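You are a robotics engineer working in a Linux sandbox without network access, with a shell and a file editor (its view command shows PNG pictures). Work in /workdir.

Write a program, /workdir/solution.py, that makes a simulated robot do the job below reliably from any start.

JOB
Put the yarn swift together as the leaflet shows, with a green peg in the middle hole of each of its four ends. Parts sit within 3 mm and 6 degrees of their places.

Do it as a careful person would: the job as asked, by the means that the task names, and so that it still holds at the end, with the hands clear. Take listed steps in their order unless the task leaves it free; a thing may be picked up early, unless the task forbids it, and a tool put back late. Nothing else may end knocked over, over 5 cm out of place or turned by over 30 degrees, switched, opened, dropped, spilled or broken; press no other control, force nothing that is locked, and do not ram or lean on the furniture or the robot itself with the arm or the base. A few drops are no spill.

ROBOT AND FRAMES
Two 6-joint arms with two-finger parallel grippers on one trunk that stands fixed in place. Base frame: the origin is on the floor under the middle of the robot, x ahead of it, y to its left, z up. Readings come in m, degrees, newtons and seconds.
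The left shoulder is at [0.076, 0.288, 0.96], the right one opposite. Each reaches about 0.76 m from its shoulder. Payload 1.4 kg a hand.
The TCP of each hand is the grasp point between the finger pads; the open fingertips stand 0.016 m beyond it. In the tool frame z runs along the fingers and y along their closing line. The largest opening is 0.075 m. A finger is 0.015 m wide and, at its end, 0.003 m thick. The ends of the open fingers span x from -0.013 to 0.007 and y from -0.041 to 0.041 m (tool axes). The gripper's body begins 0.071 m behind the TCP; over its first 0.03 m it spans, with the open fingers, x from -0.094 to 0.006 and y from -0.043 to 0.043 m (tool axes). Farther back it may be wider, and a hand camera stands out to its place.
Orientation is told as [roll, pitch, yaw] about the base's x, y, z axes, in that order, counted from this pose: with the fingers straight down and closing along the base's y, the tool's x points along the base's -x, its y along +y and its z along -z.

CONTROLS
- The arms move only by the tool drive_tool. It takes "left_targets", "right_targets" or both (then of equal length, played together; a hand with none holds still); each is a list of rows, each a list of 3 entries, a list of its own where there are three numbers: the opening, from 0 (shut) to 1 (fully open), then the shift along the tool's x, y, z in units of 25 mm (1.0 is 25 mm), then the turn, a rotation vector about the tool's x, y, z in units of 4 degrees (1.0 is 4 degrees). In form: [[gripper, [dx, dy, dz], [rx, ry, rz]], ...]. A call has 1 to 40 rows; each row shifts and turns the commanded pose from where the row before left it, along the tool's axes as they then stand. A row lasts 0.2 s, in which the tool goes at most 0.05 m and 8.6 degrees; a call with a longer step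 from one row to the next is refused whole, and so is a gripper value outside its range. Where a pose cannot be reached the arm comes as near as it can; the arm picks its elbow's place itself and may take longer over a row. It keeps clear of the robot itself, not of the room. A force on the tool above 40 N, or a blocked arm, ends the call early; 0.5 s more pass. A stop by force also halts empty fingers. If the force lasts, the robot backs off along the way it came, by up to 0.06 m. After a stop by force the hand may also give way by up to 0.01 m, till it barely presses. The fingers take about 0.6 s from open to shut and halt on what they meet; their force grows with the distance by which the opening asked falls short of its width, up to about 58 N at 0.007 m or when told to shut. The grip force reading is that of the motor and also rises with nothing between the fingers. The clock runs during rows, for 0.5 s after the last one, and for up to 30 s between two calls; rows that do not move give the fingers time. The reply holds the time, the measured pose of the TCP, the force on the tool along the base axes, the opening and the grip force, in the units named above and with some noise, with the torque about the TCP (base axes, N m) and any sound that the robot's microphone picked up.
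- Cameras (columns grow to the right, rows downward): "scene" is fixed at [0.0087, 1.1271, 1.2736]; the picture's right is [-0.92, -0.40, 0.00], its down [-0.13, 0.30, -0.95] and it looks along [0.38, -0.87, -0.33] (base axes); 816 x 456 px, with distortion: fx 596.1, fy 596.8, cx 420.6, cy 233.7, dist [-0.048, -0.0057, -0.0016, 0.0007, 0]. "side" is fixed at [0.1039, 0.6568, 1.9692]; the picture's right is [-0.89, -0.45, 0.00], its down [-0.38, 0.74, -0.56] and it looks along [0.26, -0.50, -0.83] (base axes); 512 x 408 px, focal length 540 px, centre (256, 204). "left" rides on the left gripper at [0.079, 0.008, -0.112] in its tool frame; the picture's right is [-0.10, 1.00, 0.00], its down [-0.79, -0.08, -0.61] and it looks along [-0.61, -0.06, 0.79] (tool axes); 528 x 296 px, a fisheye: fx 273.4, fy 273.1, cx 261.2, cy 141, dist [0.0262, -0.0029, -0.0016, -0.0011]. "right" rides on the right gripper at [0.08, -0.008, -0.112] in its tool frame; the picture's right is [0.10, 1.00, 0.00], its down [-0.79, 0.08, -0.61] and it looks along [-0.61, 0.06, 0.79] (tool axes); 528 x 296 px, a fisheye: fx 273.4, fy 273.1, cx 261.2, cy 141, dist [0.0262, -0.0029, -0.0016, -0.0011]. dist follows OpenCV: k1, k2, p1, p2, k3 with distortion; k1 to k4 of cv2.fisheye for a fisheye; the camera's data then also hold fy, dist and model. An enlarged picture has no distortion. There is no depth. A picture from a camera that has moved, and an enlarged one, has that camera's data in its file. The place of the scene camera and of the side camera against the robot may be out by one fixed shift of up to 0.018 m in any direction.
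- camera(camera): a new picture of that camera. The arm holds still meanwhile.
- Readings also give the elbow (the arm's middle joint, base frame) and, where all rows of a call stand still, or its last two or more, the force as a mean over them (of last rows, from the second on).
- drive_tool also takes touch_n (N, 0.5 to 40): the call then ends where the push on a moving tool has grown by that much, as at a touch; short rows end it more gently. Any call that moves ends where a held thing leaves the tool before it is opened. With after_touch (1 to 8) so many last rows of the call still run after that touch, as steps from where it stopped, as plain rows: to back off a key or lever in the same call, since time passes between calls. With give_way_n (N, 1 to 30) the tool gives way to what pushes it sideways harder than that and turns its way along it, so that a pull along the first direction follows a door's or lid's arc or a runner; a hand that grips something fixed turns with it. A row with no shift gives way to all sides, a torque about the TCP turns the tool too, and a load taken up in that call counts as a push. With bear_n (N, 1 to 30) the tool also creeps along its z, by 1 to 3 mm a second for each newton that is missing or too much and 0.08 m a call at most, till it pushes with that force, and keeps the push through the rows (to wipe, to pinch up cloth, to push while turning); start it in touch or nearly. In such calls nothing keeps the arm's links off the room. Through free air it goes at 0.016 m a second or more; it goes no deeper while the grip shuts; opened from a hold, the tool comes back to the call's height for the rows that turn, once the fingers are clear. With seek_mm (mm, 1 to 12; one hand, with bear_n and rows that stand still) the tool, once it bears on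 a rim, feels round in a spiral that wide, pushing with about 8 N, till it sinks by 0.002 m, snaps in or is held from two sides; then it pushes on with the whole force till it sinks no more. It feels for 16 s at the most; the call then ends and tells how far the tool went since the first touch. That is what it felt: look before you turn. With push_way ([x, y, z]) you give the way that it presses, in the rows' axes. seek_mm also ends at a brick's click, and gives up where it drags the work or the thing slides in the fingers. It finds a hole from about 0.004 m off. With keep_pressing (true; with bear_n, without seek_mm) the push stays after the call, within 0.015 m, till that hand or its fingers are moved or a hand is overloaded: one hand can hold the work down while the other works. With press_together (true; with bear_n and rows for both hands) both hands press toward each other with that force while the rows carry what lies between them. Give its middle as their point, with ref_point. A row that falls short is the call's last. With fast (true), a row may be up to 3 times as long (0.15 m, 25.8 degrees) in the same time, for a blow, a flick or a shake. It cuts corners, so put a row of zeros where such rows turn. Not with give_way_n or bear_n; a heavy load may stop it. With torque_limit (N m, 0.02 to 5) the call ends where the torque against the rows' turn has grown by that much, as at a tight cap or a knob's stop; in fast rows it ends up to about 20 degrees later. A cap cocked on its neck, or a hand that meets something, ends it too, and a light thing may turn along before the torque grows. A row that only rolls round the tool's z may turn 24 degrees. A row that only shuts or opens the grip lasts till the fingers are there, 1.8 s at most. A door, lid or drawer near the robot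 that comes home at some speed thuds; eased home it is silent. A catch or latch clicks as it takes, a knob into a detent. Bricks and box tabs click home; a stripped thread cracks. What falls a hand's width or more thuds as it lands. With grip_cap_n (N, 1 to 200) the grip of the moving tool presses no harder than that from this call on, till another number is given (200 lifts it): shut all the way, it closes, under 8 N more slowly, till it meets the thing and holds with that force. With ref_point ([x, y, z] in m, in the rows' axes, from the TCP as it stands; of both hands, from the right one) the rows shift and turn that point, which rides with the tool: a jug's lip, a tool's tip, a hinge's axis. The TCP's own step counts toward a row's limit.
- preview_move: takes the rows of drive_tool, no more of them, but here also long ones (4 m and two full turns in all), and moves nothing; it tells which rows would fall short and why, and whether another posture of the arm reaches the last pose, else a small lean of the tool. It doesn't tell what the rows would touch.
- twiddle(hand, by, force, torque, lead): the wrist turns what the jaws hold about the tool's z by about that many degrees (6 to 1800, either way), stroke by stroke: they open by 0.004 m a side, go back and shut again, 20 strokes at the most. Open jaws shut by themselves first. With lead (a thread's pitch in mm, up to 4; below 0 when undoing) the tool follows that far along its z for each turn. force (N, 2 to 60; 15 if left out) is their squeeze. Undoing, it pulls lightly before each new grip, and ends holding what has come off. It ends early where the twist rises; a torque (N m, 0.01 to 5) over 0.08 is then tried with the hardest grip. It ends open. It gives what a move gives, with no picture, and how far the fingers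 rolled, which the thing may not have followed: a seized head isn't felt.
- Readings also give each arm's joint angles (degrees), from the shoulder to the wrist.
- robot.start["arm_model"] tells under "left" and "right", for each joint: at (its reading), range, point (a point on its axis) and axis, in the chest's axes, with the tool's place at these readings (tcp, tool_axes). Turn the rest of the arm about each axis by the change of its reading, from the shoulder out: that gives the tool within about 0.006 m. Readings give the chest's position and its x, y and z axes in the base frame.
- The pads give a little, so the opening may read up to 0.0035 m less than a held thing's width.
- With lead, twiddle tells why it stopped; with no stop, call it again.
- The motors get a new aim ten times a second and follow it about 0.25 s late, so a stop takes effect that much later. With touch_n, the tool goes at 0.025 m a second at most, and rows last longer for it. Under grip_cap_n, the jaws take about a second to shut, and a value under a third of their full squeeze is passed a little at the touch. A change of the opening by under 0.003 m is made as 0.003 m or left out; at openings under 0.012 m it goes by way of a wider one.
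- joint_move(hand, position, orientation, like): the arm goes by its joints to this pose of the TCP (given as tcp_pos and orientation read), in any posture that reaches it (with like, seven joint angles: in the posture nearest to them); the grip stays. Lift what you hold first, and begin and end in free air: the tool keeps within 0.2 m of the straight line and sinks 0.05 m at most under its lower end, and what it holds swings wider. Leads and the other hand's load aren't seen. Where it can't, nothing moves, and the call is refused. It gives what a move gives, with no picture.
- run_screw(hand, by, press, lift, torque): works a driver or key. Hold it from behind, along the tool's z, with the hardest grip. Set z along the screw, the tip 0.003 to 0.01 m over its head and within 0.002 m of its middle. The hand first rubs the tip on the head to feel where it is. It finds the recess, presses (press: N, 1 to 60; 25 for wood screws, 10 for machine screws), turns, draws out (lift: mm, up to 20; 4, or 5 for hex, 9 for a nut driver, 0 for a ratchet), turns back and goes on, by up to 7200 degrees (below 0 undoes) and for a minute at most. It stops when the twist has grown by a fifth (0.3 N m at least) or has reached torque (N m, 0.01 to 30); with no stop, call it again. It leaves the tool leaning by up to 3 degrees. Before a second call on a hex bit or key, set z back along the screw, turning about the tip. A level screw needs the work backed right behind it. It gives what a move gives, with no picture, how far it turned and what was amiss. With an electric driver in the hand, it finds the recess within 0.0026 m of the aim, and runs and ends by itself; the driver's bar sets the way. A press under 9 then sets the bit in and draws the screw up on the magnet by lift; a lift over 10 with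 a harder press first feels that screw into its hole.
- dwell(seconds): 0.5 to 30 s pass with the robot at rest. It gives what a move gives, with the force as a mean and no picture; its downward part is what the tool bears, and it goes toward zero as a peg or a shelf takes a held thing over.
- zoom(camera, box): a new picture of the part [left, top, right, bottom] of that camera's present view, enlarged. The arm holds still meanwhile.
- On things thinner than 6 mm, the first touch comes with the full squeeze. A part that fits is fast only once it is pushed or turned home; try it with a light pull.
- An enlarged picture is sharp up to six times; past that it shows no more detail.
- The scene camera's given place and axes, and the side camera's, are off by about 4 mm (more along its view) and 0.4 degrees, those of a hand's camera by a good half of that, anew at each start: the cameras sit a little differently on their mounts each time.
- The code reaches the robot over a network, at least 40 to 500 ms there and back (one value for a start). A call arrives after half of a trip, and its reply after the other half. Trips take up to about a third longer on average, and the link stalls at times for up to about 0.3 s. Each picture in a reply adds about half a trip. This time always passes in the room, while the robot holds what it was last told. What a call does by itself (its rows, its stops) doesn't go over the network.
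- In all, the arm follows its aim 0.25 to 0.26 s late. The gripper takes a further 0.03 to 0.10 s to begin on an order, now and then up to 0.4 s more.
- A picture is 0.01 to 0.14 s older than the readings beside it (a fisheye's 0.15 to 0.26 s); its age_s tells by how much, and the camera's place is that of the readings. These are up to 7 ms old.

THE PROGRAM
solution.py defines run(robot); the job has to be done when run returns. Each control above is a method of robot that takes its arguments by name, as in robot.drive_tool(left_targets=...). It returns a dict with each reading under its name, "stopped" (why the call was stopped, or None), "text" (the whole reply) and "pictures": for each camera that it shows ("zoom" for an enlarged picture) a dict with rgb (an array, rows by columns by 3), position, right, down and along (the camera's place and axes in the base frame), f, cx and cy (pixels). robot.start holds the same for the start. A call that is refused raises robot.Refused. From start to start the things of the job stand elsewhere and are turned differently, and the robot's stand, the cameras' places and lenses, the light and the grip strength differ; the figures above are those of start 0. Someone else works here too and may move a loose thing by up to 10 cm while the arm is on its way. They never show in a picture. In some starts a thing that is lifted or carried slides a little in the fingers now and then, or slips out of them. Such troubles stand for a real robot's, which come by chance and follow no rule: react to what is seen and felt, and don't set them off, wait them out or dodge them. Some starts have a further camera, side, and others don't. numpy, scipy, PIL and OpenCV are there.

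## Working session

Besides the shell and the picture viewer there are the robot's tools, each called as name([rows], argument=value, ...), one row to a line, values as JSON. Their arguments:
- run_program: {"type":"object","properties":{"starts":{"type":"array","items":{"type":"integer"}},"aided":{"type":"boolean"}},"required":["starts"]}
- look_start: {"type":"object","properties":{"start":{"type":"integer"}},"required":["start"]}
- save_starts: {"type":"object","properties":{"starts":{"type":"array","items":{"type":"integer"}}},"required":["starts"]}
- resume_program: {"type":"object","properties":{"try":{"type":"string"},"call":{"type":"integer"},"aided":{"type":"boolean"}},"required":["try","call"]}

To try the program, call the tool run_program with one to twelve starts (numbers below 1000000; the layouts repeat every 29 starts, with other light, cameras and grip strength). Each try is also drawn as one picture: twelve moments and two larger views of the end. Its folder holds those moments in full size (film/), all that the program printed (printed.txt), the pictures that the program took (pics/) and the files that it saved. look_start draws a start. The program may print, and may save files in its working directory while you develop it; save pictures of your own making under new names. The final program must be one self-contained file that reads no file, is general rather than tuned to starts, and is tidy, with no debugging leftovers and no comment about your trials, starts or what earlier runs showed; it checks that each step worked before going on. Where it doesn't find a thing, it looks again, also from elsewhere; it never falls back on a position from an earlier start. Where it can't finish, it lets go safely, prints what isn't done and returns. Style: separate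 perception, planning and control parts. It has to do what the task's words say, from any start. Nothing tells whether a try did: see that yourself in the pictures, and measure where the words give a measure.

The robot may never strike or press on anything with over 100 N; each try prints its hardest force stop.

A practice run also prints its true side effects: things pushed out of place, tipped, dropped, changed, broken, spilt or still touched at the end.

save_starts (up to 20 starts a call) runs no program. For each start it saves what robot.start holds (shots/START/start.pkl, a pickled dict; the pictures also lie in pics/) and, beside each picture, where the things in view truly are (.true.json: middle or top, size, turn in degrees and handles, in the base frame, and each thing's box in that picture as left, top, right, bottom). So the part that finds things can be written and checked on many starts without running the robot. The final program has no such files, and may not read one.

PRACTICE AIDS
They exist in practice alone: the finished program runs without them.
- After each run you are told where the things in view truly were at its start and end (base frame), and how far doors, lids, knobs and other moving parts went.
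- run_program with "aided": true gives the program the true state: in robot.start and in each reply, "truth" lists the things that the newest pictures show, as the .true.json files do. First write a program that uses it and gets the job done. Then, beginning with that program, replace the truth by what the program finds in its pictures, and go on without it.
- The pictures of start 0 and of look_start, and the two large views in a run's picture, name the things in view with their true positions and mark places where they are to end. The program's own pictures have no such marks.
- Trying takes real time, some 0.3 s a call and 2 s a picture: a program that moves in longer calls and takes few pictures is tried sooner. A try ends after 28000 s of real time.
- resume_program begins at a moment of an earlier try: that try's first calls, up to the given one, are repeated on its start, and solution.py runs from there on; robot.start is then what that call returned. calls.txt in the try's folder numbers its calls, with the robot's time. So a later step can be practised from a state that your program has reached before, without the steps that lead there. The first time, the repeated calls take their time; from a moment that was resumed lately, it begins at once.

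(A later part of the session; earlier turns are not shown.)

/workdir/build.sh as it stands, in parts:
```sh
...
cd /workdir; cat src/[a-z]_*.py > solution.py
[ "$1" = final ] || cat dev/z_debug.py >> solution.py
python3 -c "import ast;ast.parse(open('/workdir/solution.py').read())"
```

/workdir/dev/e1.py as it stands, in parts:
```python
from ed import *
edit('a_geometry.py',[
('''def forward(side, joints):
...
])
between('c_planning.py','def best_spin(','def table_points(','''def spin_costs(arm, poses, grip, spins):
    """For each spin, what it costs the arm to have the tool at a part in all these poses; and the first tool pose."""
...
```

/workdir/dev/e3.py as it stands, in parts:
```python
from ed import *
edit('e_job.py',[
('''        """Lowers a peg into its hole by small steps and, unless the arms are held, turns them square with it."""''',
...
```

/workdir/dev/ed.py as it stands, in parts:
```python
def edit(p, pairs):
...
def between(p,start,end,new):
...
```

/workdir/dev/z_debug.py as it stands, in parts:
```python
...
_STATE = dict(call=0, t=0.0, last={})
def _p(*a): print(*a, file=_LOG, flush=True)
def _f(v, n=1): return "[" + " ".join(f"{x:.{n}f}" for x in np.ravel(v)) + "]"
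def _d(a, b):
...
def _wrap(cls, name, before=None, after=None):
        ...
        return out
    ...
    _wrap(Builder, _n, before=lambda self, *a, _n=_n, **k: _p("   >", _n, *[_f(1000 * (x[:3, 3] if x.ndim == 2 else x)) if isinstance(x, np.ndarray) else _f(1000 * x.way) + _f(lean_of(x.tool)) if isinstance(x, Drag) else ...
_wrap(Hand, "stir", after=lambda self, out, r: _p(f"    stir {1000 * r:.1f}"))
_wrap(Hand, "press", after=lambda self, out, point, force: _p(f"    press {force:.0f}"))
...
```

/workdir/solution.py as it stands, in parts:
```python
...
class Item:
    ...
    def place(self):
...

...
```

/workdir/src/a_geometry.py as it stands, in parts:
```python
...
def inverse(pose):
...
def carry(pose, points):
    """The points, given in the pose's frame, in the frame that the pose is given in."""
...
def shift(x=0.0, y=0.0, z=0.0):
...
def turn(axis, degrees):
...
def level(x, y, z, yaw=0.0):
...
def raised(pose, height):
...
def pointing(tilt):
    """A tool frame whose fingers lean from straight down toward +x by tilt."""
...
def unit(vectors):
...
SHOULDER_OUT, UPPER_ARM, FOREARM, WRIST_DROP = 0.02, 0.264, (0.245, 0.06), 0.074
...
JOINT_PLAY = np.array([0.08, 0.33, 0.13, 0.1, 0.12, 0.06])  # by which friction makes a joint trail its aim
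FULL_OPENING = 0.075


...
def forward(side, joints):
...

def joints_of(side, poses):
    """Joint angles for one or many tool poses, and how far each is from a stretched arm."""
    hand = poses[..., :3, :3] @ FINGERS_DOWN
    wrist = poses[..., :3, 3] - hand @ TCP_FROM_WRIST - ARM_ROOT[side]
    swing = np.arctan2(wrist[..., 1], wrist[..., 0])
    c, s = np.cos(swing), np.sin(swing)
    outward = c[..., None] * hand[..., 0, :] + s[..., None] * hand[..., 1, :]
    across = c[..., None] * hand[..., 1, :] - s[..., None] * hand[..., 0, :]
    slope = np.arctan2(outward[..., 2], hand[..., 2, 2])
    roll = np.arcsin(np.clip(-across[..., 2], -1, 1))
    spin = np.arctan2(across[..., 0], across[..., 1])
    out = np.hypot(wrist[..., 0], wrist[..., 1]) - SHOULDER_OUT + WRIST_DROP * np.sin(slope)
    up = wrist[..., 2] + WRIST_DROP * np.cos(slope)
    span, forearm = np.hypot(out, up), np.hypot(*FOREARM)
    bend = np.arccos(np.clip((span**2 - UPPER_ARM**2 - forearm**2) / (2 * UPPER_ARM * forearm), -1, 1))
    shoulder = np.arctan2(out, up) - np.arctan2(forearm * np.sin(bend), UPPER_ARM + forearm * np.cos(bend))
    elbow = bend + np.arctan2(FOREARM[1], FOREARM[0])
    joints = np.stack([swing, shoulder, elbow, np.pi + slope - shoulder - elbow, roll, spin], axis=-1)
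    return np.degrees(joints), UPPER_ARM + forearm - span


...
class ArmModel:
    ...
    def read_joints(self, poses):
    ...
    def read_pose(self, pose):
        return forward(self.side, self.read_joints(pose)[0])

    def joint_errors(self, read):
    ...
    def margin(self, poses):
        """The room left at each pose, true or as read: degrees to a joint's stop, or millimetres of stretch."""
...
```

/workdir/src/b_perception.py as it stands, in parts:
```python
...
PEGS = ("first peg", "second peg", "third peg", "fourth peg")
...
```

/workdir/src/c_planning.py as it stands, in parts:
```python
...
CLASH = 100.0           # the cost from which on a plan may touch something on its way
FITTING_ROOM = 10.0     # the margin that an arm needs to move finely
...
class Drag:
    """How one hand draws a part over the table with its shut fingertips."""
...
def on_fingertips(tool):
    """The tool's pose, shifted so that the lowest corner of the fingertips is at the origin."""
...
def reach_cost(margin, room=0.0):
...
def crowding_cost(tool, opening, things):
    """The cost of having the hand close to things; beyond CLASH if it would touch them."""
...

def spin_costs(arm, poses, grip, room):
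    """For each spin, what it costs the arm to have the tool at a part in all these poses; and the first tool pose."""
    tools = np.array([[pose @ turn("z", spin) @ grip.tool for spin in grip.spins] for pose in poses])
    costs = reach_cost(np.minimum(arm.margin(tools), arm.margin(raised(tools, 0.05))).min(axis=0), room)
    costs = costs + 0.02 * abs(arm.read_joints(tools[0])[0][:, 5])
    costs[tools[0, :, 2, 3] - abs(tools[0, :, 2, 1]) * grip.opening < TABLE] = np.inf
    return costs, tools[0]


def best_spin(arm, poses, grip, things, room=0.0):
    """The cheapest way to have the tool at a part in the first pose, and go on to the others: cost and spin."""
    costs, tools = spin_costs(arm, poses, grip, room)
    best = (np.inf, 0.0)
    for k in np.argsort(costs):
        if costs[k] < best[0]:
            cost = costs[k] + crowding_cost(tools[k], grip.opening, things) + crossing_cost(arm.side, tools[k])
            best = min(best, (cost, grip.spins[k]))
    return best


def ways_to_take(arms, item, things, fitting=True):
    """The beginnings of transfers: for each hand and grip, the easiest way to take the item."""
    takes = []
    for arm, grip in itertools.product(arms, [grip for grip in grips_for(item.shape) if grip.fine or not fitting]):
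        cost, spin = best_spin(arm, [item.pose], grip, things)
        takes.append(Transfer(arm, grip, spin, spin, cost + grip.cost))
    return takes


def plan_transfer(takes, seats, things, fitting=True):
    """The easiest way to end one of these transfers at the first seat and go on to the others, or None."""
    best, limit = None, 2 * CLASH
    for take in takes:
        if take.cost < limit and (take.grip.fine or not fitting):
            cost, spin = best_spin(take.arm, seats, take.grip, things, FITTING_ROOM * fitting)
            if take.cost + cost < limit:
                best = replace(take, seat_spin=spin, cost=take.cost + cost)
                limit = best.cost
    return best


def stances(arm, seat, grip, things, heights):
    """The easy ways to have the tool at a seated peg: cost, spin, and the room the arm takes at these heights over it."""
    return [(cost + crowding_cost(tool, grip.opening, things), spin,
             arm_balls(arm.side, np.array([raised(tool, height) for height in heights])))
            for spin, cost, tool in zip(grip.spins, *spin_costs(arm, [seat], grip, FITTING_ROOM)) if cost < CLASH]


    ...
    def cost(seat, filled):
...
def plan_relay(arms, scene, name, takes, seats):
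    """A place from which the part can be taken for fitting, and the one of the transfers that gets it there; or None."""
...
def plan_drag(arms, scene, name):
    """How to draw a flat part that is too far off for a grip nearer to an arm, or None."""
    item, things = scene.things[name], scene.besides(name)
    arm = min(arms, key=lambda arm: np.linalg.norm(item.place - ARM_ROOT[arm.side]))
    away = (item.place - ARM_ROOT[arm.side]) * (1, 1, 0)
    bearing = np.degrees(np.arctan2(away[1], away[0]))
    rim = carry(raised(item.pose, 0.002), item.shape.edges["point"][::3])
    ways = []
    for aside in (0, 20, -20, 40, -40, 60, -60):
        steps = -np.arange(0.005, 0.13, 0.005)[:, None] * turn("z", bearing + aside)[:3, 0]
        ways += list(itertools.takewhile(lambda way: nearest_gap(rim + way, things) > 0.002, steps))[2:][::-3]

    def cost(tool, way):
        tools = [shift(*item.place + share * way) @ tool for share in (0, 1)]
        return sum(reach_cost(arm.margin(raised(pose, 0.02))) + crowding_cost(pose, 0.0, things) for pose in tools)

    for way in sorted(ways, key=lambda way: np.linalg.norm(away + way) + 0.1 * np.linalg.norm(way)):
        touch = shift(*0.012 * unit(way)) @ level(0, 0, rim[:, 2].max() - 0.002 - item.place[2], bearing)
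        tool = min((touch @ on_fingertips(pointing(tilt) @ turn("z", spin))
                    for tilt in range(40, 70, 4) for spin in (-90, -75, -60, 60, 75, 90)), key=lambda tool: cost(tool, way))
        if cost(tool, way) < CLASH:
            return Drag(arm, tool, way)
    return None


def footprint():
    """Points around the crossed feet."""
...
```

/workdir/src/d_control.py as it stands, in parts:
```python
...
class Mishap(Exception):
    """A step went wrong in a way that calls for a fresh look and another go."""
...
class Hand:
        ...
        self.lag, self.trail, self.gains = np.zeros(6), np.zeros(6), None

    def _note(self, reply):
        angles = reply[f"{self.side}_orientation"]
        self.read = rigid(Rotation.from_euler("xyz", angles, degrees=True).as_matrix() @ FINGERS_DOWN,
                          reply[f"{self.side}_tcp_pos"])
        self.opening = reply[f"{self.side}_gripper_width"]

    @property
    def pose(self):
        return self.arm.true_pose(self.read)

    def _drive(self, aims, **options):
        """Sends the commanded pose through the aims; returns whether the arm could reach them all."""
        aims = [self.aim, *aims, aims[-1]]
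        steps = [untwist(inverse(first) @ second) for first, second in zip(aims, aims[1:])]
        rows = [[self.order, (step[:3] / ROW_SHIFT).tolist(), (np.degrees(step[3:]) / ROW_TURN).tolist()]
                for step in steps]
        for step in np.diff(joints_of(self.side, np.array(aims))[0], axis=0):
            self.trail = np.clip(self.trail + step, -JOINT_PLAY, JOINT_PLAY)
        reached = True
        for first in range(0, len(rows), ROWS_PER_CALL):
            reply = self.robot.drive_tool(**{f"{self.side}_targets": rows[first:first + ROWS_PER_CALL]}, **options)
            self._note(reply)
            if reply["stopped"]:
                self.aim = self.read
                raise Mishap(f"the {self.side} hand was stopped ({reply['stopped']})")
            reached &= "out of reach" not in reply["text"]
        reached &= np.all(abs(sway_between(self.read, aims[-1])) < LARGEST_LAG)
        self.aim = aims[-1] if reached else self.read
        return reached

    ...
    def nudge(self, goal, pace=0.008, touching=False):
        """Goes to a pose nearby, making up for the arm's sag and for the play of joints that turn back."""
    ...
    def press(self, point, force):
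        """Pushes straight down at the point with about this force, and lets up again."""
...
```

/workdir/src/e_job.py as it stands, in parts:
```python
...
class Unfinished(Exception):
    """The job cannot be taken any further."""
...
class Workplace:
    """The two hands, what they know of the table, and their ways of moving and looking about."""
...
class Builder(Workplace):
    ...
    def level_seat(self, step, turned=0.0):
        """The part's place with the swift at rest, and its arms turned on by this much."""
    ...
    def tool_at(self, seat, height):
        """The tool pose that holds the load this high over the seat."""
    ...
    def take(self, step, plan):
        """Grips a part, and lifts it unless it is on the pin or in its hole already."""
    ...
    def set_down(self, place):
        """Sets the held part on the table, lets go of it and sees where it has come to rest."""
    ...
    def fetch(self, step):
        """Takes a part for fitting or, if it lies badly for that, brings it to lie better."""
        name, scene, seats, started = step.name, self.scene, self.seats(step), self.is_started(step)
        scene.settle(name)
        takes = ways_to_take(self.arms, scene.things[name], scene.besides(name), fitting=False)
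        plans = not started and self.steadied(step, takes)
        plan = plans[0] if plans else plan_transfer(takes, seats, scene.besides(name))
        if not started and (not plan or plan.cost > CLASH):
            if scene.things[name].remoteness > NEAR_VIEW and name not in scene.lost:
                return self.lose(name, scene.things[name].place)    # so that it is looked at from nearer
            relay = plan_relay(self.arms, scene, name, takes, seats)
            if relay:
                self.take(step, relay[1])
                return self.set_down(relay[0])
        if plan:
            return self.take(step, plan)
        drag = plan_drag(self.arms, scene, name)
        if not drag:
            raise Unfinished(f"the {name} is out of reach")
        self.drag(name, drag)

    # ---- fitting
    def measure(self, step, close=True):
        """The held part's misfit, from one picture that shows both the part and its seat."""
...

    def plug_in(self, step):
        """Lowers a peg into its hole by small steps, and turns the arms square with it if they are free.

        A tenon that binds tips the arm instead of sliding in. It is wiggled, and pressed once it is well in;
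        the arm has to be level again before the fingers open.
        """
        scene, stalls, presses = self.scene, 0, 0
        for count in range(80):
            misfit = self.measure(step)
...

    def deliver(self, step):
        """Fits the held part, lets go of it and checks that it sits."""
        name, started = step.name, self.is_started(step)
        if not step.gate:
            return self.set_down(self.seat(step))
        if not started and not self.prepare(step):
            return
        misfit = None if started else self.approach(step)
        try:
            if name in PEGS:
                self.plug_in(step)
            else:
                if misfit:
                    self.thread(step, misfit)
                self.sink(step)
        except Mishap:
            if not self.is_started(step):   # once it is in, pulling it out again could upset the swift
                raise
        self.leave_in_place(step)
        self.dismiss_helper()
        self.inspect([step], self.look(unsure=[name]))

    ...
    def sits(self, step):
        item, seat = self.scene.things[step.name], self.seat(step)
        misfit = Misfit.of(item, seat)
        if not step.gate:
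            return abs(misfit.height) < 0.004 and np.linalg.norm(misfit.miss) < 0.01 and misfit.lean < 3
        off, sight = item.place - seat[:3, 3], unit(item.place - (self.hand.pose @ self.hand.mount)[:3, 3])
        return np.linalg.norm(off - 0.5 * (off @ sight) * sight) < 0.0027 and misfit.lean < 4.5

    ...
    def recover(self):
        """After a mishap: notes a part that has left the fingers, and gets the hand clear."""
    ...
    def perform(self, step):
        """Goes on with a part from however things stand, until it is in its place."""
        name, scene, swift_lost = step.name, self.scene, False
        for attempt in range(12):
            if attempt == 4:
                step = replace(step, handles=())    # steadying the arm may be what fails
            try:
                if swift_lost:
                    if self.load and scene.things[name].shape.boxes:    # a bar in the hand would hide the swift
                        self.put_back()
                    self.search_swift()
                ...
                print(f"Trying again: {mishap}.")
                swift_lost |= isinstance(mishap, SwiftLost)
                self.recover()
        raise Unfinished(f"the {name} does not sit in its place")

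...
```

```bash
cd /workdir; python3 - <<'EOF'
import sys; sys.path.insert(0,'dev')
from ed import *
edit('a_geometry.py',[
('''def joints_of(side, poses):
    """Joint angles for one or many tool poses, and how far each is from a stretched arm."""''',
'''def joints_of(side, poses, least_slack=0.0):
    """Joint angles for one or many tool poses, and the slack: how far each is from a stretched arm."""'''),
("""    span, forearm = np.hypot(out, up), np.hypot(*FOREARM)
    bend =""","""    forearm = np.hypot(*FOREARM)
    slack = UPPER_ARM + forearm - np.hypot(out, up)
    span = UPPER_ARM + forearm - np.maximum(slack, least_slack)
    bend ="""),
("    return np.degrees(joints), UPPER_ARM + forearm - span\n","    return np.degrees(joints), slack\n"),
("""        return forward(self.side, self.read_joints(pose)[0])
""",'''        """The reading at which the tool comes nearest to the pose, with the arm not quite stretched."""
        read = forward(self.side, self.read_joints(pose)[0])
        return forward(self.side, joints_of(self.side, read, LEAST_SLACK)[0])
'''),
("FULL_OPENING = 0.075\n","LEAST_SLACK = 0.005     # an arm that is any nearer to being stretched strays far from its readings\nFULL_OPENING = 0.075\n")])
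edit('c_planning.py',[
("cost, spin = best_spin(arm, [item.pose], grip, things)\n","cost, spin = best_spin(arm, [item.pose], grip, things, FITTING_ROOM)\n"),
("cost, spin = best_spin(take.arm, seats, take.grip, things, FITTING_ROOM * fitting)","cost, spin = best_spin(take.arm, seats, take.grip, things)"),
("best_spin(arm, [item.pose], grip, things, FITTING_ROOM)","best_spin(arm, [item.pose], grip, things)"),
("def best_spin(arm, poses, grip, things, room=0.0):","def best_spin(arm, poses, grip, things):"),
("costs, tools = spin_costs(arm, poses, grip, room)","costs, tools = spin_costs(arm, poses, grip)"),
("def spin_costs(arm, poses, grip, room):","def spin_costs(arm, poses, grip):"),
(".min(axis=0), room)",".min(axis=0), FITTING_ROOM)"),
("spin_costs(arm, [seat], grip, FITTING_ROOM)","spin_costs(arm, [seat], grip)"),
('''"""How to draw a flat part that is too far off for a grip nearer to an arm, or None."""''',
 '''"""How to draw a flat part nearer to an arm, best with a corner of the fingertips in its bore; or None."""'''),
("""    def cost(tool, way):
        tools = [shift(*item.place + share * way) @ tool for share in (0, 1)]
        return sum(reach_cost(arm.margin(raised(pose, 0.02))) + crowding_cost(pose, 0.0, things) for pose in tools)

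    for way in sorted(ways, key=lambda way: np.linalg.norm(away + way) + 0.1 * np.linalg.norm(way)):
        touch = shift(*0.012 * unit(way)) @ level(0, 0, rim[:, 2].max() - 0.002 - item.place[2], bearing)
        tool = min((touch @ on_fingertips(pointing(tilt) @ turn("z", spin))
                    for tilt in range(40, 70, 4) for spin in (-90, -75, -60, 60, 75, 90)), key=lambda tool: cost(tool, way))
        if cost(tool, way) < CLASH:
            return Drag(arm, tool, way)
    return None
""","""    def cost(tool, way):
        tools = [shift(*item.place + share * way) @ tool for share in (0, 1)]
        return sum(reach_cost(arm.margin(raised(pose, 0.02)), FITTING_ROOM) + crowding_cost(pose, 0.0, things)
                   for pose in tools)

    ways.sort(key=lambda way: np.linalg.norm(away + way) + 0.1 * np.linalg.norm(way))
    for lead, way in itertools.product((0.0, 0.012), ways):
        touch = shift(*lead * unit(way)) @ level(0, 0, rim[:, 2].max() - 0.002 - item.place[2], bearing)
        tool = min((touch @ on_fingertips(pointing(tilt) @ turn("z", spin))
                    for tilt in range(40, 70, 4) for spin in (-75, -60, -45, 45, 60, 75)), key=lambda tool: cost(tool, way))
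        if cost(tool, way) < CLASH:
            return Drag(arm, tool, way)
    return None
""")])
edit('d_control.py',[("""    def _drive(self, aims, **options):""","""    @property
    def eye(self):
        return (self.pose @ self.mount)[:3, 3]

    def _drive(self, aims, **options):""")])
edit('e_job.py',[
("""            relay = plan_relay(self.arms, scene, name, takes, seats)
            if relay:
                self.take(step, relay[1])
                return self.set_down(relay[0])
        if plan:
            return self.take(step, plan)
        drag = plan_drag(self.arms, scene, name)
        if not drag:
            raise Unfinished(f"the {name} is out of reach")
        self.drag(name, drag)
""","""            relay = plan_relay(self.arms, scene, name, takes, seats)
            drag = name == "disc" and (not relay or relay[1].cost > CLASH) and plan_drag(self.arms, scene, name)
            if drag:
                return self.drag(name, drag)
            if relay:
                self.take(step, relay[1])
                return self.set_down(relay[0])
        if not plan:
            raise Unfinished(f"the {name} is out of reach")
        self.take(step, plan)
"""),
("unit(item.place - (self.hand.pose @ self.hand.mount)[:3, 3])","unit(item.place - self.hand.eye)"),
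("""        name, scene, swift_lost = step.name, self.scene, False
        for attempt in range(12):
            if attempt == 4:
                step = replace(step, handles=())    # steadying the arm may be what fails
            try:
""","""        name, scene, shaken, swift_lost = step.name, self.scene, False, False
        for attempt in range(14):
            if attempt == 4:
                step = replace(step, handles=())    # steadying the arm may be what fails
            try:
                if shaken:
                    self.recover()
                    shaken = False
"""),
("""                swift_lost |= isinstance(mishap, SwiftLost)
                self.recover()
""","""                shaken, swift_lost = True, swift_lost or isinstance(mishap, SwiftLost)
""")])
between('e_job.py','    def plug_in(self, step):','    def deliver(self, step):','''    def dip(self, step):
        """How much lower the seat is than it would be with the arms level."""
        return (self.level_seat(step) - self.seat(step))[2, 3]

    def sound_out(self, step, touches):
        """Lifts a peg that seemed to bear on its arm at these gaps and dips, and learns from how the arm answers.

        If the arm comes up, the peg has met it at a gap of nothing, and is nearer or farther than it looks.
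        Returns the step with its seat shifted to make up for that, and the dip of the untouched arm.
        """
        gap, dip = np.median(touches, axis=0)
        self.hand.nudge(raised(self.hand.pose, 0.005 + max(0.0, -gap)), pace=0.003)
        self.measure(step)
        seat, droop = self.seat(step), max(0.0, self.dip(step))
        if dip - droop > 0.0005:
            sight = seat[:3, 3] - self.hand.eye
            step = replace(step, place=step.place @ inverse(seat) @ shift(*sight * min(gap, 0.005) / sight[2]) @ seat)
        return step, droop

    def plug_in(self, step):
        """Lowers a peg into its hole by small steps, and turns the arms square with it if they are free.

        A tenon that misses or binds tips the arm instead of sliding in. It is wiggled, and pressed once it is
        well in; the arm has to be level again before the fingers open.
        """
        stalls, presses, droop, touches = 0, 0, 0.0, []
        for count in range(80):
            if len(touches) == 5:
                (step, droop), stalls, touches = self.sound_out(step, touches), 0, []
            misfit = self.measure(step)
            gap, tipped, askew = misfit.height - step.gate, self.dip(step) - droop, self.scene.spin * (not self.helper)
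            above, inside, home = misfit.height - tipped, gap < -0.005, misfit.height < 0.0022 + 0.0002 * presses
            if home and tipped < 0.0007 and (self.helper or tipped > -0.0012) and abs(askew) < 1.5:
                return
            stalls = (stalls + 1) * (tipped > 0.0009 and not home)
            if stalls and abs(gap - 0.002) < 0.007:
                touches.append((gap, self.dip(step)))
            if inside and stalls > 1:
                self.hand.press(self.seat(step)[:3, 3], min(3.5 + 1.5 * presses, 8.0))
                stalls, presses = 0, presses + 1
                continue
            lined_up = np.linalg.norm(misfit.miss) < (0.0007 + 0.00002 * count if gap > 0.0005 else 0.0015)
            if gap > 0.0035 or gap > -0.0004 and not (lined_up and misfit.lean < 2):
                goal = step.gate + max(0.002, 0.25 * gap)
            elif stalls:
                goal = above if tipped < 0.002 else misfit.height - 0.0008
            elif gap > -0.002:
                goal = min(above, step.gate) - 0.0011
            elif home:
                goal = max(0.001, misfit.height - 0.0003)
            else:
                goal = max(0.001, above - 0.003)
            seat = self.level_seat(step, -np.clip(askew, -5, 5) * inside)
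            wiggle = (-1)**stalls * min(0.0005 * max(stalls - 1, 0), 0.002) * unit((seat[:3, 3] - self.hand.eye)[:2])
            aside = misfit.miss if inside else wiggle   # once it is in, what is left of the miss is an error of sight
            self.hand.nudge(self.tool_at(shift(*aside) @ seat, goal - droop), pace=0.013 if gap > 0.0035 else 0.003)
        raise Mishap(f"the {step.name} would not go in")

''')
s=open('dev/z_debug.py').read()
s=s.replace('''_wrap(Hand, "stir",''','''def _sounded(self, out, step, touches):
    _p("    sound_out", _f(1000 * np.median(touches, axis=0)), "droop", _f(1000 * out[1]), _d(step.place, out[0].place))
_wrap(Builder, "sound_out", after=_sounded)
_wrap(Hand, "stir",''')
open('dev/z_debug.py','w').write(s)
EOF
./build.sh; python3 dev/lint.py; cat dev/ed.py; grep -n "def plug_in" -B2 -A3 solution.py | head; grep -n "def deliver" -B3 -A2 solution.py
```

```text
unused: []
def edit(p, pairs):
    p='/workdir/src/'+p; s=open(p).read()
    for a,b in pairs:
        assert s.count(a)==1,(p,s.count(a),a[:70])
        s=s.replace(a,b)
    open(p,'w').write(s)
def between(p,start,end,new):
    p='/workdir/src/'+p; s=open(p).read(); a=s.index(start); b=s.index(end,a) if end else len(s)
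    open(p,'w').write(s[:a]+new+s[b:])
2253-        return step, droop
2254-
2255:    def plug_in(self, step):
2256-        """Lowers a peg into its hole by small steps, and turns the arms square with it if they are free.
2257-
2258-        A tenon that misses or binds tips the arm instead of sliding in. It is wiggled, and pressed once it is
2291-            self.hand.nudge(self.tool_at(shift(*aside) @ seat, goal - droop), pace=0.013 if gap > 0.0035 else 0.003)
2292-        raise Mishap(f"the {step.name} would not go in")
2293-
2294:    def deliver(self, step):
2295-        """Fits the held part, lets go of it and checks that it sits."""
2296-        name, started = step.name, self.is_started(step)
```

```bash
cd /workdir; cat dev/resume.py; cat build.sh; grep -n "STEP" runs/055_start130/trace.txt | cut -c1-60; cat > dev/bias.py <<'EOF'

# ---- test only: the held peg is seen nearer or farther than it is
_BIAS = {"first peg": 0.004, "second peg": -0.004, "third peg": 0.003, "fourth peg": -0.003}
_inner_look = Workplace.look
def _biased(self, *a, **k):
    load = self.load
    if load is not None and hasattr(load, "bias"):
        load.pose = shift(*-load.bias) @ load.pose; del load.bias
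    seen = _inner_look(self, *a, **k)
    if load is not None and load.name in PEGS and _STATE["step"].name == load.name:
        load.bias = _BIAS[load.name] * unit(carry(load.pose, (0, 0, -0.017)) - self.hand.mount[:3, 3])
        load.pose = shift(*load.bias) @ load.pose
        self.scene.things[load.name] = replace(self.scene.things[load.name], pose=self.hand.pose @ load.pose)
    return seen
Workplace.look = _biased
EOF
```

```text
"""resume.py RUNFOLDER CALL : builds solution.py so that it goes on from the state after that call of the run (a step's start, or the call before a look)"""
import sys, pickle, base64, subprocess
L=pickle.load(open(f'/workdir/runs/{sys.argv[1]}/rec.pkl','rb'))['looks']; n=int(sys.argv[2])
subprocess.run('/workdir/build.sh')
open('/workdir/solution.py','a').write('_RESUME = %r\n'%base64.b64encode(L[-n] if -n in L else L[n+1]).decode())
#!/bin/sh
# build.sh [final]
cd /workdir; cat src/[a-z]_*.py > solution.py
[ "$1" = final ] || cat dev/z_debug.py >> solution.py
python3 -c "import ast;ast.parse(open('/workdir/solution.py').read())"
12:STEP base #15 seat [0.435 0.045 0.749] yaw 135 errors [-0
31:STEP cross foot #35 seat [0.435 0.046 0.749] yaw 45 error
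59:STEP disc #62 seat [0.435 0.046 0.764] yaw -45 errors [-0
110:STEP lower arm #113 seat [0.437 0.047 0.779] yaw -44 err
136:STEP upper arm #138 seat [0.436 0.047 0.779] yaw 46 erro
174:STEP third peg #174 seat [0.510 0.121 0.788] yaw 46 erro
209:STEP fourth peg #209 seat [0.362 0.121 0.788] yaw -44 er
275:STEP second peg #276 seat [0.511 -0.027 0.788] yaw -45 e
330:STEP first peg #331 seat [0.363 -0.028 0.788] yaw 45 err
```

```bash
cd /workdir; python3 dev/resume.py 055_start130 174; cat dev/bias.py >> solution.py
```

```text
(no output)
```

resume_program(try="runs/055_start130", call=174, aided=true)

```text
start 130: the program ran to its end; ended at 1123 s after 544 calls; force stops 0; side effects: none; picture: runs/056_start130/film.png
truly, at the start (base frame, m): swift base middle [0.497, 0.041, 0.77], turned -12.0 degrees; dark cross foot middle [0.495, 0.349, 0.763], turned 2.0 degrees; bearing disc middle [0.669, -0.235, 0.752], turned -48.0 degrees; swift arm middle [0.492, 0.429, 0.763], turned 2.0 degrees; swift arm middle [0.489, 0.509, 0.763], turned 2.0 degrees; green yarn peg middle [0.41, -0.138, 0.798], turned -92.0 degrees; green yarn peg middle [0.407, -0.238, 0.798], turned -92.0 degrees; green yarn peg middle [0.51, -0.141, 0.798], turned -92.0 degrees; green yarn peg middle [0.507, -0.241, 0.798], turned -92.0 degrees; swift peg board middle [0.508, -0.201, 0.752], turned -92.0 degrees; swift bar board middle [0.492, 0.429, 0.747], turned -88.0 degrees
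truly, at the end (base frame, m): swift base middle [0.436, 0.039, 0.77], turned -41.0 degrees; dark cross foot middle [0.436, 0.04, 0.749], turned 49.0 degrees; bearing disc middle [0.436, 0.039, 0.764], turned 52.0 degrees; swift arm middle [0.436, 0.039, 0.779], turned -42.0 degrees; swift arm middle [0.436, 0.039, 0.779], turned 49.0 degrees; green yarn peg middle [0.598, 0.067, 0.748], turned 92.0 degrees; green yarn peg middle [0.514, -0.031, 0.822], turned -68.0 degrees; green yarn peg middle [0.358, 0.109, 0.822], turned -46.0 degrees; green yarn peg middle [0.367, -0.041, 0.822], turned -41.0 degrees; closet door middle [0.377, -0.616, 1.056], slid to 0.88 (shut 0.0, open 0.88); swift bar board middle [0.492, 0.429, 0.747], turned -88.0 degrees; swift peg board middle [0.506, -0.201, 0.752], turned -92.0 degrees
truly, parts that move: closet door slides from 0 (shut) to 880 (open) mm: 880 at the start, 880 to 880 on the way, 880 at the end
Trying again: the second peg would not go in.
Trying again: the swift is not where it was.
Trying again: the swift is not where it was.
Trying again: the swift is not where it was.
Trying again: the swift is not where it was.
Not finished: the third peg is out of reach. Not in place: third peg.
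```

```bash
cd /workdir; grep -v "nudge err\|jaw " runs/056_start130/trace.txt | sed 's/ W\[[^]]*\]//; s/ft[0-9]* //; s/ba[0-9]* //; s/ t0.0//' | cut -c1-130 | head -150
```

```text
STEP third peg #0 seat [0.510 0.121 0.788] yaw 46 errors [0.0 0.2 -0.5 2.1 0.9 1.0][4 -0 -2] [-0.1 0.4 0.2 -2.6 -0.1 -3.4][-9 -3 5
TAKE third peg #0 t=0.0 letilt 35 x0 spins 315 300 cost 8 at [0.410 -0.139 0.764]
  #3 l p279 p399 p499 lo99 grasp[-2.1 4.9 97.2][0.4 0.1 0.5]
  #5 l p294 p399 p488 lo99 grasp[-0.3 0.3 62.8][0.1 0.4 -0.1]
  #7 l p399 p499 grasp[1.1 0.2 1.8][0.0 -0.1 -0.1]
  #10 l p288 p399 p489 lo99 h9.0 m[122.2 -249.3] l0.9 above9.0 dt[0.05 9.00]
  #13 l p399 lo99 up99 h49.5 m[-2.9 -2.7] l0.4 above49.4 dt[-0.02 -0.21] spin1.3
   > plug_in
  #14 l p397 up99 h49.3 m[-2.3 -2.5] l0.5 above49.3 dt[9.00 -0.04] spin1.3
  #16 l p391 up99 h25.2 m[-3.3 -0.8] l0.1 above24.9 dt[9.00 -0.14] spin1.2
  #18 l p393 up99 h21.9 m[-2.2 1.0] l0.1 above21.7 dt[9.00 -0.07] spin1.2
  #20 l p396 up99 h20.4 m[-2.6 1.5] l0.1 above20.4 dt[9.00 0.03] spin1.1
  #22 l p394 up99 h20.5 m[-2.8 1.2] l0.1 above20.7 dt[9.00 0.07] spin1.2
  #24 l p394 up99 h21.0 m[-2.1 0.6] l0.2 above21.1 dt[9.00 -0.00] spin1.1
  #26 l p396 up99 h18.1 m[-1.8 -0.5] l0.3 above17.9 dt[9.00 -0.12]
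  #28 l p393 up99 h17.3 m[-1.7 -0.5] l0.2 above17.1 dt[9.00 -0.08] spin1.0
  #30 l p396 up99 h16.6 m[-1.7 -0.3] l0.9 above15.4 dt[9.00 -0.68] spin1.2
  #32 l p394 up99 h16.3 m[-1.4 -0.3] l0.5 above15.6 dt[9.00 -0.38] spin1.3
  #34 l p394 up99 h16.5 m[-1.5 -0.2] l1.4 above14.1 dt[9.00 -1.32] spin1.5
  #36 l p394 up99 h16.3 m[-1.3 -0.2] l0.6 above15.3 dt[9.00 -0.57] spin2.0
  #38 l p394 up99 h16.3 m[-1.2 -0.3] l0.6 above16.3 dt[9.00 0.02] spin1.9
  #40 l p392 up99 h16.2 m[-1.1 -0.2] l0.9 above14.5 dt[9.00 -0.91] spin2.2
  #42 l p395 up99 h12.7 m[-0.5 -0.1] l0.2 above12.9 dt[9.00 0.08] spin3.2
  #44 l p398 up99 h9.3 m[-0.1 -0.3] l0.5 above9.1 dt[9.00 -0.07] spin1.7
  #46 l p399 up99 h6.5 m[-0.1 -0.3] l0.0 above6.4 dt[9.00 -0.05]
  #48 l p399 up99 h1.6 m[-0.1 -0.3] l0.2 above1.6 dt[9.00 0.01]
   > let_go
  #51 l p399 lo99 up99 h0.5 m[-0.3 -0.2] l0.4
STEP fourth peg #51 seat [0.361 0.119 0.788] yaw -44 errors [0.1 0.2 -0.4 2.0 0.9 0.8][5 -1 -3] [-0.2 0.4 0.1 -2.5 -0.1 -3.4][-9 -
TAKE fourth peg #51 t=391.1 right tilt 42 x0 spins 15 90 cost 28 at [0.510 -0.142 0.764]
  #55 r p199 p497 lo99 grasp[1.2 -2.1 104.5][0.3 -0.4 -0.1]
  #57 r p180 p492 lo99 grasp[-0.0 -0.5 62.3][0.2 0.3 -0.1] spin1.1
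  #59 r p199 p499 lo99 grasp[0.2 -0.5 0.7][-0.1 0.5 -0.2] spin1.1
  #62 r p195 p499 lo99 h11.7 m[89.1 -285.1] l0.1 above11.3 dt[-0.01 9.00]
   > steady letilt 35 spin 255
TAKE third peg #62 t=414.5 letilt 35 x0 spins 255 255 cost 2 at [0.509 0.122 0.788]
  #65 l p399 lo99 up98 ba94
  #67 l p399 lo98 up97 ba92
  #69 l p396 lo97 up99 ba98
  #71 l p393 lo98 up99 ba99
  #73 l p399 lo99 up98 ba96
  #75 l p397 lo97 up98 ba97
  #78 l p399 lo98 up98 h0.3 m[-0.1 0.3] l0.8 above0.1 dt[-0.04 -0.09]
  #81 r p494 lo98 up95 h37.5 m[1.3 -1.3] l0.9 above37.9 dt[-0.10 0.10]
   > plug_in
  #82 r p490 lo99 up98 h37.5 m[0.8 -1.3] l1.6 above37.8 dt[-0.09 0.01]
  #84 r p492 lo99 up99 h20.4 m[2.8 2.2] l0.5 above20.9 dt[-0.18 0.04]
  #86 r p497 lo99 up99 h16.9 m[3.8 0.1] l0.1 above16.5 dt[0.31 0.05]
  #88 r p495 lo99 up99 h16.9 m[4.1 0.9] l0.4 above17.2 dt[-0.11 0.01]
  #90 r p495 lo99 up99 h17.8 m[2.6 0.5] l0.2 above18.1 dt[-0.10 0.04]
  #92 r p495 lo99 up99 h16.9 m[3.1 1.0] l0.8 above15.9 dt[0.64 -0.10]
  #94 r p493 lo99 up99 h16.9 m[4.0 0.3] l0.2 above17.3 dt[-0.11 0.11]
  #96 r p494 lo99 up99 h16.9 m[4.0 0.0] l0.2 above17.3 dt[-0.06 0.03]
  #98 r p494 lo99 up99 h17.0 m[0.8 -0.2] l0.6 above17.2 dt[0.02 -0.01]
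  #100 r p495 lo99 up99 h17.5 m[3.4 -0.3] l0.2 above17.7 dt[-0.03 0.04]
  #102 r p496 lo99 up99 h16.9 m[3.5 -0.2] l0.3 above17.1 dt[-0.01 -0.01]
  #104 r p496 lo99 up99 h17.2 m[3.1 0.1] l0.1 above17.5 dt[-0.06 0.02]
  #106 r p496 lo99 up99 h16.9 m[2.6 -0.1] l0.7 above15.7 dt[0.79 -0.12]
  #108 r p498 lo99 up99 h16.9 m[2.6 0.0] l1.5 above14.5 dt[1.43 -0.26]
  #110 r p496 lo99 up99 h16.9 m[2.7 0.0] l0.6 above15.9 dt[0.72 -0.08]
  #112 r p495 lo99 up99 h16.8 m[2.7 0.3] l0.2 above17.0 dt[-0.02 0.03]
  #114 r p498 lo99 up99 h16.9 m[2.4 0.1] l0.7 above15.8 dt[0.68 -0.09]
  #117 r p496 lo99 up99 h16.9 m[1.7 0.0] l0.7 above17.3 dt[-0.12 0.05]
    sound_out [1.6 1.0] droop [0.0] [0.1 -2.2 1.6][-0.0 -0.0 0.0]
  #118 r p498 lo99 up99 h16.9 m[1.6 0.0] l0.7 above17.3 dt[-0.10 0.05]
  #120 r p497 lo99 up99 h15.5 m[-0.6 -0.1] l0.2 above15.7 dt[-0.08 0.04]
  #122 r p498 lo99 up99 h13.1 m[-0.4 0.2] l0.5 above13.4 dt[-0.05 -0.04]
  #124 r p498 lo99 up98 h10.0 m[-0.2 0.2] l0.3 above10.3 dt[-0.06 0.07]
  #126 r p499 lo99 up99 h6.8 m[-0.3 -0.2] l0.1 above7.0 dt[-0.02 0.02]
  #128 r p499 lo99 up99 h3.5 m[-0.4 -0.2] l0.2 above3.7 dt[-0.01 0.03]
  #130 r p491 lo99 up98 h1.3 m[-0.1 0.2] l0.3 above1.5 dt[-0.01 0.07]
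   > let_go
   > ease_off
  #133 l p399 lo99 up98 h0.5 m[0.2 -0.2] l1.0 above0.7 dt[-0.02 0.04]
   > let_go
  #137 r p396 p493 lo99 up99 h-0.2 m[0.1 0.2] l0.1
STEP second peg #137 seat [0.510 -0.028 0.788] yaw -46 errors [0.1 0.2 -0.4 2.0 0.9 0.9][5 -1 -3] [-0.2 0.6 0.1 -2.5 -0.2 -3.3][-9
TAKE second peg #137 t=519.8 right tilt 28 x0 spins 15 75 cost 2 at [0.407 -0.240 0.764]
  #140 r p198 p296 grasp[2.3 -0.2 103.9][0.4 -0.3 -0.1]
  #142 r p191 p297 grasp[0.7 -1.6 63.1][0.1 0.0 0.2]
  #144 r p198 p293 grasp[-0.6 -0.8 0.6][-0.0 0.2 0.2]
  #147 r p196 p299 h14.1 m[-146.3 -186.8] l0.4 above13.6 dt[9.00 9.00]
   > steady letilt 20 spin 15
TAKE fourth peg #147 t=538.1 letilt 20 x0 spins 15 15 cost 0 at [0.363 0.123 0.788]
  #150 l p399 p499 lo99 up99 ba79
  #152 l p399 p499 lo99 up99 ba84
  #154 l p496 lo98 up99 spin-1.0
  #156 l p495 lo97 up99 ba74
  #159 l p399 p499 lo98 up99 h0.1 m[-0.1 0.2] l0.3 above0.5 dt[-0.17 -0.00]
  #162 r p299 p387 lo99 up99 h45.2 m[5.4 0.7] l0.6 above45.1 dt[0.13 -0.03]
   > plug_in
  #163 r p297 lo99 h45.1 m[5.3 0.7] l0.5 above45.0 dt[0.14 9.00] spin-1.1
  #165 r p291 lo99 h21.0 m[2.6 1.1] l0.1 above20.7 dt[0.03 9.00] spin-1.2
  #167 r p292 lo99 h16.8 m[2.8 -0.3] l0.4 above16.6 dt[0.05 9.00] spin-1.1
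  #169 r p296 lo99 h16.7 m[2.9 -0.2] l0.5 above16.3 dt[-0.04 9.00]
  #171 r p293 lo99 h16.7 m[3.0 -0.2] l0.5 above16.2 dt[-0.07 9.00]
  #173 r p296 lo99 h16.7 m[3.3 -0.1] l0.2 above16.1 dt[-0.10 9.00]
  #175 r p298 lo99 h16.6 m[3.7 0.1] l0.5 above15.9 dt[-0.21 9.00]
  #177 r p295 lo99 h16.6 m[3.9 0.0] l0.6 above15.9 dt[-0.17 9.00]
  #179 r p297 lo99 h16.6 m[4.0 0.0] l0.6 above15.9 dt[-0.16 9.00]
  #181 r p299 lo99 h16.6 m[4.2 0.1] l0.4 above15.9 dt[-0.16 9.00]
  #183 r p299 lo99 h16.5 m[4.3 0.2] l0.5 above15.8 dt[-0.21 9.00]
  #185 r p298 lo99 h16.5 m[4.2 0.3] l0.3 above16.0 dt[-0.10 9.00]
  #187 r p298 lo99 h16.4 m[4.3 0.3] l0.4 above15.8 dt[-0.15 9.00]
  #189 r p299 lo99 h16.4 m[3.8 0.5] l0.2 above15.8 dt[-0.13 9.00]
  #191 r p299 lo99 h16.3 m[3.7 0.5] l0.2 above15.8 dt[-0.12 9.00]
  #193 r p299 lo99 h16.3 m[3.4 0.5] l0.4 above15.8 dt[-0.06 9.00]
  #195 r p299 lo99 h16.2 m[3.4 0.5] l0.5 above15.5 dt[-0.19 9.00]
  #197 r p295 lo99 h16.1 m[3.5 0.5] l0.7 above15.3 dt[-0.29 9.00]
  #199 r p299 lo99 h16.1 m[3.4 0.5] l0.5 above15.3 dt[-0.26 9.00]
  #201 r p299 lo99 h16.1 m[3.5 0.6] l0.4 above15.2 dt[-0.27 9.00]
  #203 r p299 lo99 h16.1 m[3.5 0.5] l0.4 above15.3 dt[-0.26 9.00]
  #205 r p295 lo99 h16.0 m[3.6 0.5] l0.6 above15.1 dt[-0.28 9.00]
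  #207 r p296 lo99 h16.0 m[3.6 0.5] l0.5 above15.1 dt[-0.31 9.00]
  #209 r p299 lo99 h16.0 m[3.7 0.4] l0.5 above15.1 dt[-0.30 9.00]
  #211 r p299 lo99 h16.0 m[3.7 0.4] l0.5 above15.2 dt[-0.26 9.00]
  #213 r p298 lo99 h16.0 m[3.8 0.4] l1.0 above15.0 dt[-0.34 9.00]
  #215 r p299 lo99 h16.0 m[3.8 0.4] l0.7 above14.9 dt[-0.41 9.00]
  #218 r p294 lo99 h16.0 m[3.6 0.3] l0.6 above15.1 dt[-0.35 9.00]
    sound_out [1.8 0.9] droop [0.9] [0.0 0.0 0.0][0.0 0.0 0.0]
  #219 r p297 lo99 h16.0 m[3.6 0.3] l0.6 above15.0 dt[-0.35 9.00]
  #221 r p299 lo99 h15.9 m[3.5 0.3] l0.5 above15.0 dt[-0.32 9.00]
  #223 r p299 lo99 h15.9 m[3.5 0.3] l0.9 above14.8 dt[-0.40 9.00]
  #225 r p298 lo99 h15.9 m[3.5 0.3] l0.8 above14.7 dt[-0.46 9.00]
  #227 r p298 lo99 h15.9 m[3.5 0.3] l0.9 above14.6 dt[-0.52 9.00]
  #229 r p299 lo99 h15.9 m[3.6 0.3] l0.9 above14.5 dt[-0.56 9.00]
  #231 r p299 lo99 h15.9 m[3.7 0.2] l1.2 above14.3 dt[-0.63 9.00]
  #233 r p299 lo99 h15.9 m[3.7 0.2] l1.3 above14.3 dt[-0.65 9.00]
  #235 r p295 lo99 h15.9 m[3.8 0.1] l1.1 above14.4 dt[-0.65 9.00]
  #237 r p298 lo99 h15.9 m[3.9 0.1] l1.4 above14.2 dt[-0.73 9.00]
  #239 r p299 lo99 h15.9 m[4.0 0.0] l1.2 above14.1 dt[-0.79 9.00] spin1.2
  #241 r p299 lo99 h16.0 m[4.0 0.0] l1.4 above14.0 dt[-0.83 9.00] spin1.4
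  #243 r p299 lo99 h16.0 m[4.1 -0.0] l1.4 above14.0 dt[-0.86 9.00] spin1.4
  #245 r p299 lo99 h16.0 m[4.2 -0.1] l1.4 above13.8 dt[-0.98 9.00] spin1.4
  #247 r p299 lo99 h16.0 m[4.2 -0.0] l1.3 above13.9 dt[-0.93 9.00] spin1.4
  #249 r p298 lo99 h16.0 m[4.3 -0.1] l1.2 above13.8 dt[-0.97 9.00] spin1.4
  #252 r p296 lo99 h16.1 m[4.2 -0.2] l1.4 above13.9 dt[-1.00 9.00]
    sound_out [1.8 2.1] droop [2.1] [0.0 0.0 0.0][0.0 0.0 0.0]
  #253 r p299 lo99 h16.1 m[4.2 -0.2] l1.4 above13.9 dt[-1.00 9.00]
  #255 r p296 lo99 h16.0 m[4.2 -0.1] l1.7 above13.6 dt[-1.06 9.00]
  #257 r p299 lo99 h16.0 m[4.1 0.0] l1.5 above13.5 dt[-1.12 9.00]
  #259 r p299 lo99 h16.0 m[4.0 0.0] l1.7 above13.4 dt[-1.21 9.00]
  #261 r p299 lo99 h16.0 m[4.1 0.0] l2.0 above13.2 dt[-1.31 9.00]
  #263 r p299 lo99 h16.0 m[4.0 -0.0] l1.9 above13.4 dt[-1.27 9.00]
  #265 r p299 lo99 h16.1 m[4.0 -0.0] l1.7 above13.2 dt[-1.36 9.00]
  #267 r p299 lo99 h16.0 m[4.0 -0.0] l1.7 above13.1 dt[-1.38 9.00]
  #269 r p299 lo99 h16.0 m[4.0 0.1] l1.8 above13.0 dt[-1.39 9.00]
  #271 r p299 lo99 h16.0 m[4.0 0.1] l1.8 above13.0 dt[-1.42 9.00]
  #273 r p299 lo99 h16.0 m[4.0 0.1] l2.1 above12.8 dt[-1.51 9.00]
  #275 r p299 lo99 h16.0 m[4.0 0.1] l2.1 above12.8 dt[-1.53 9.00]
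```

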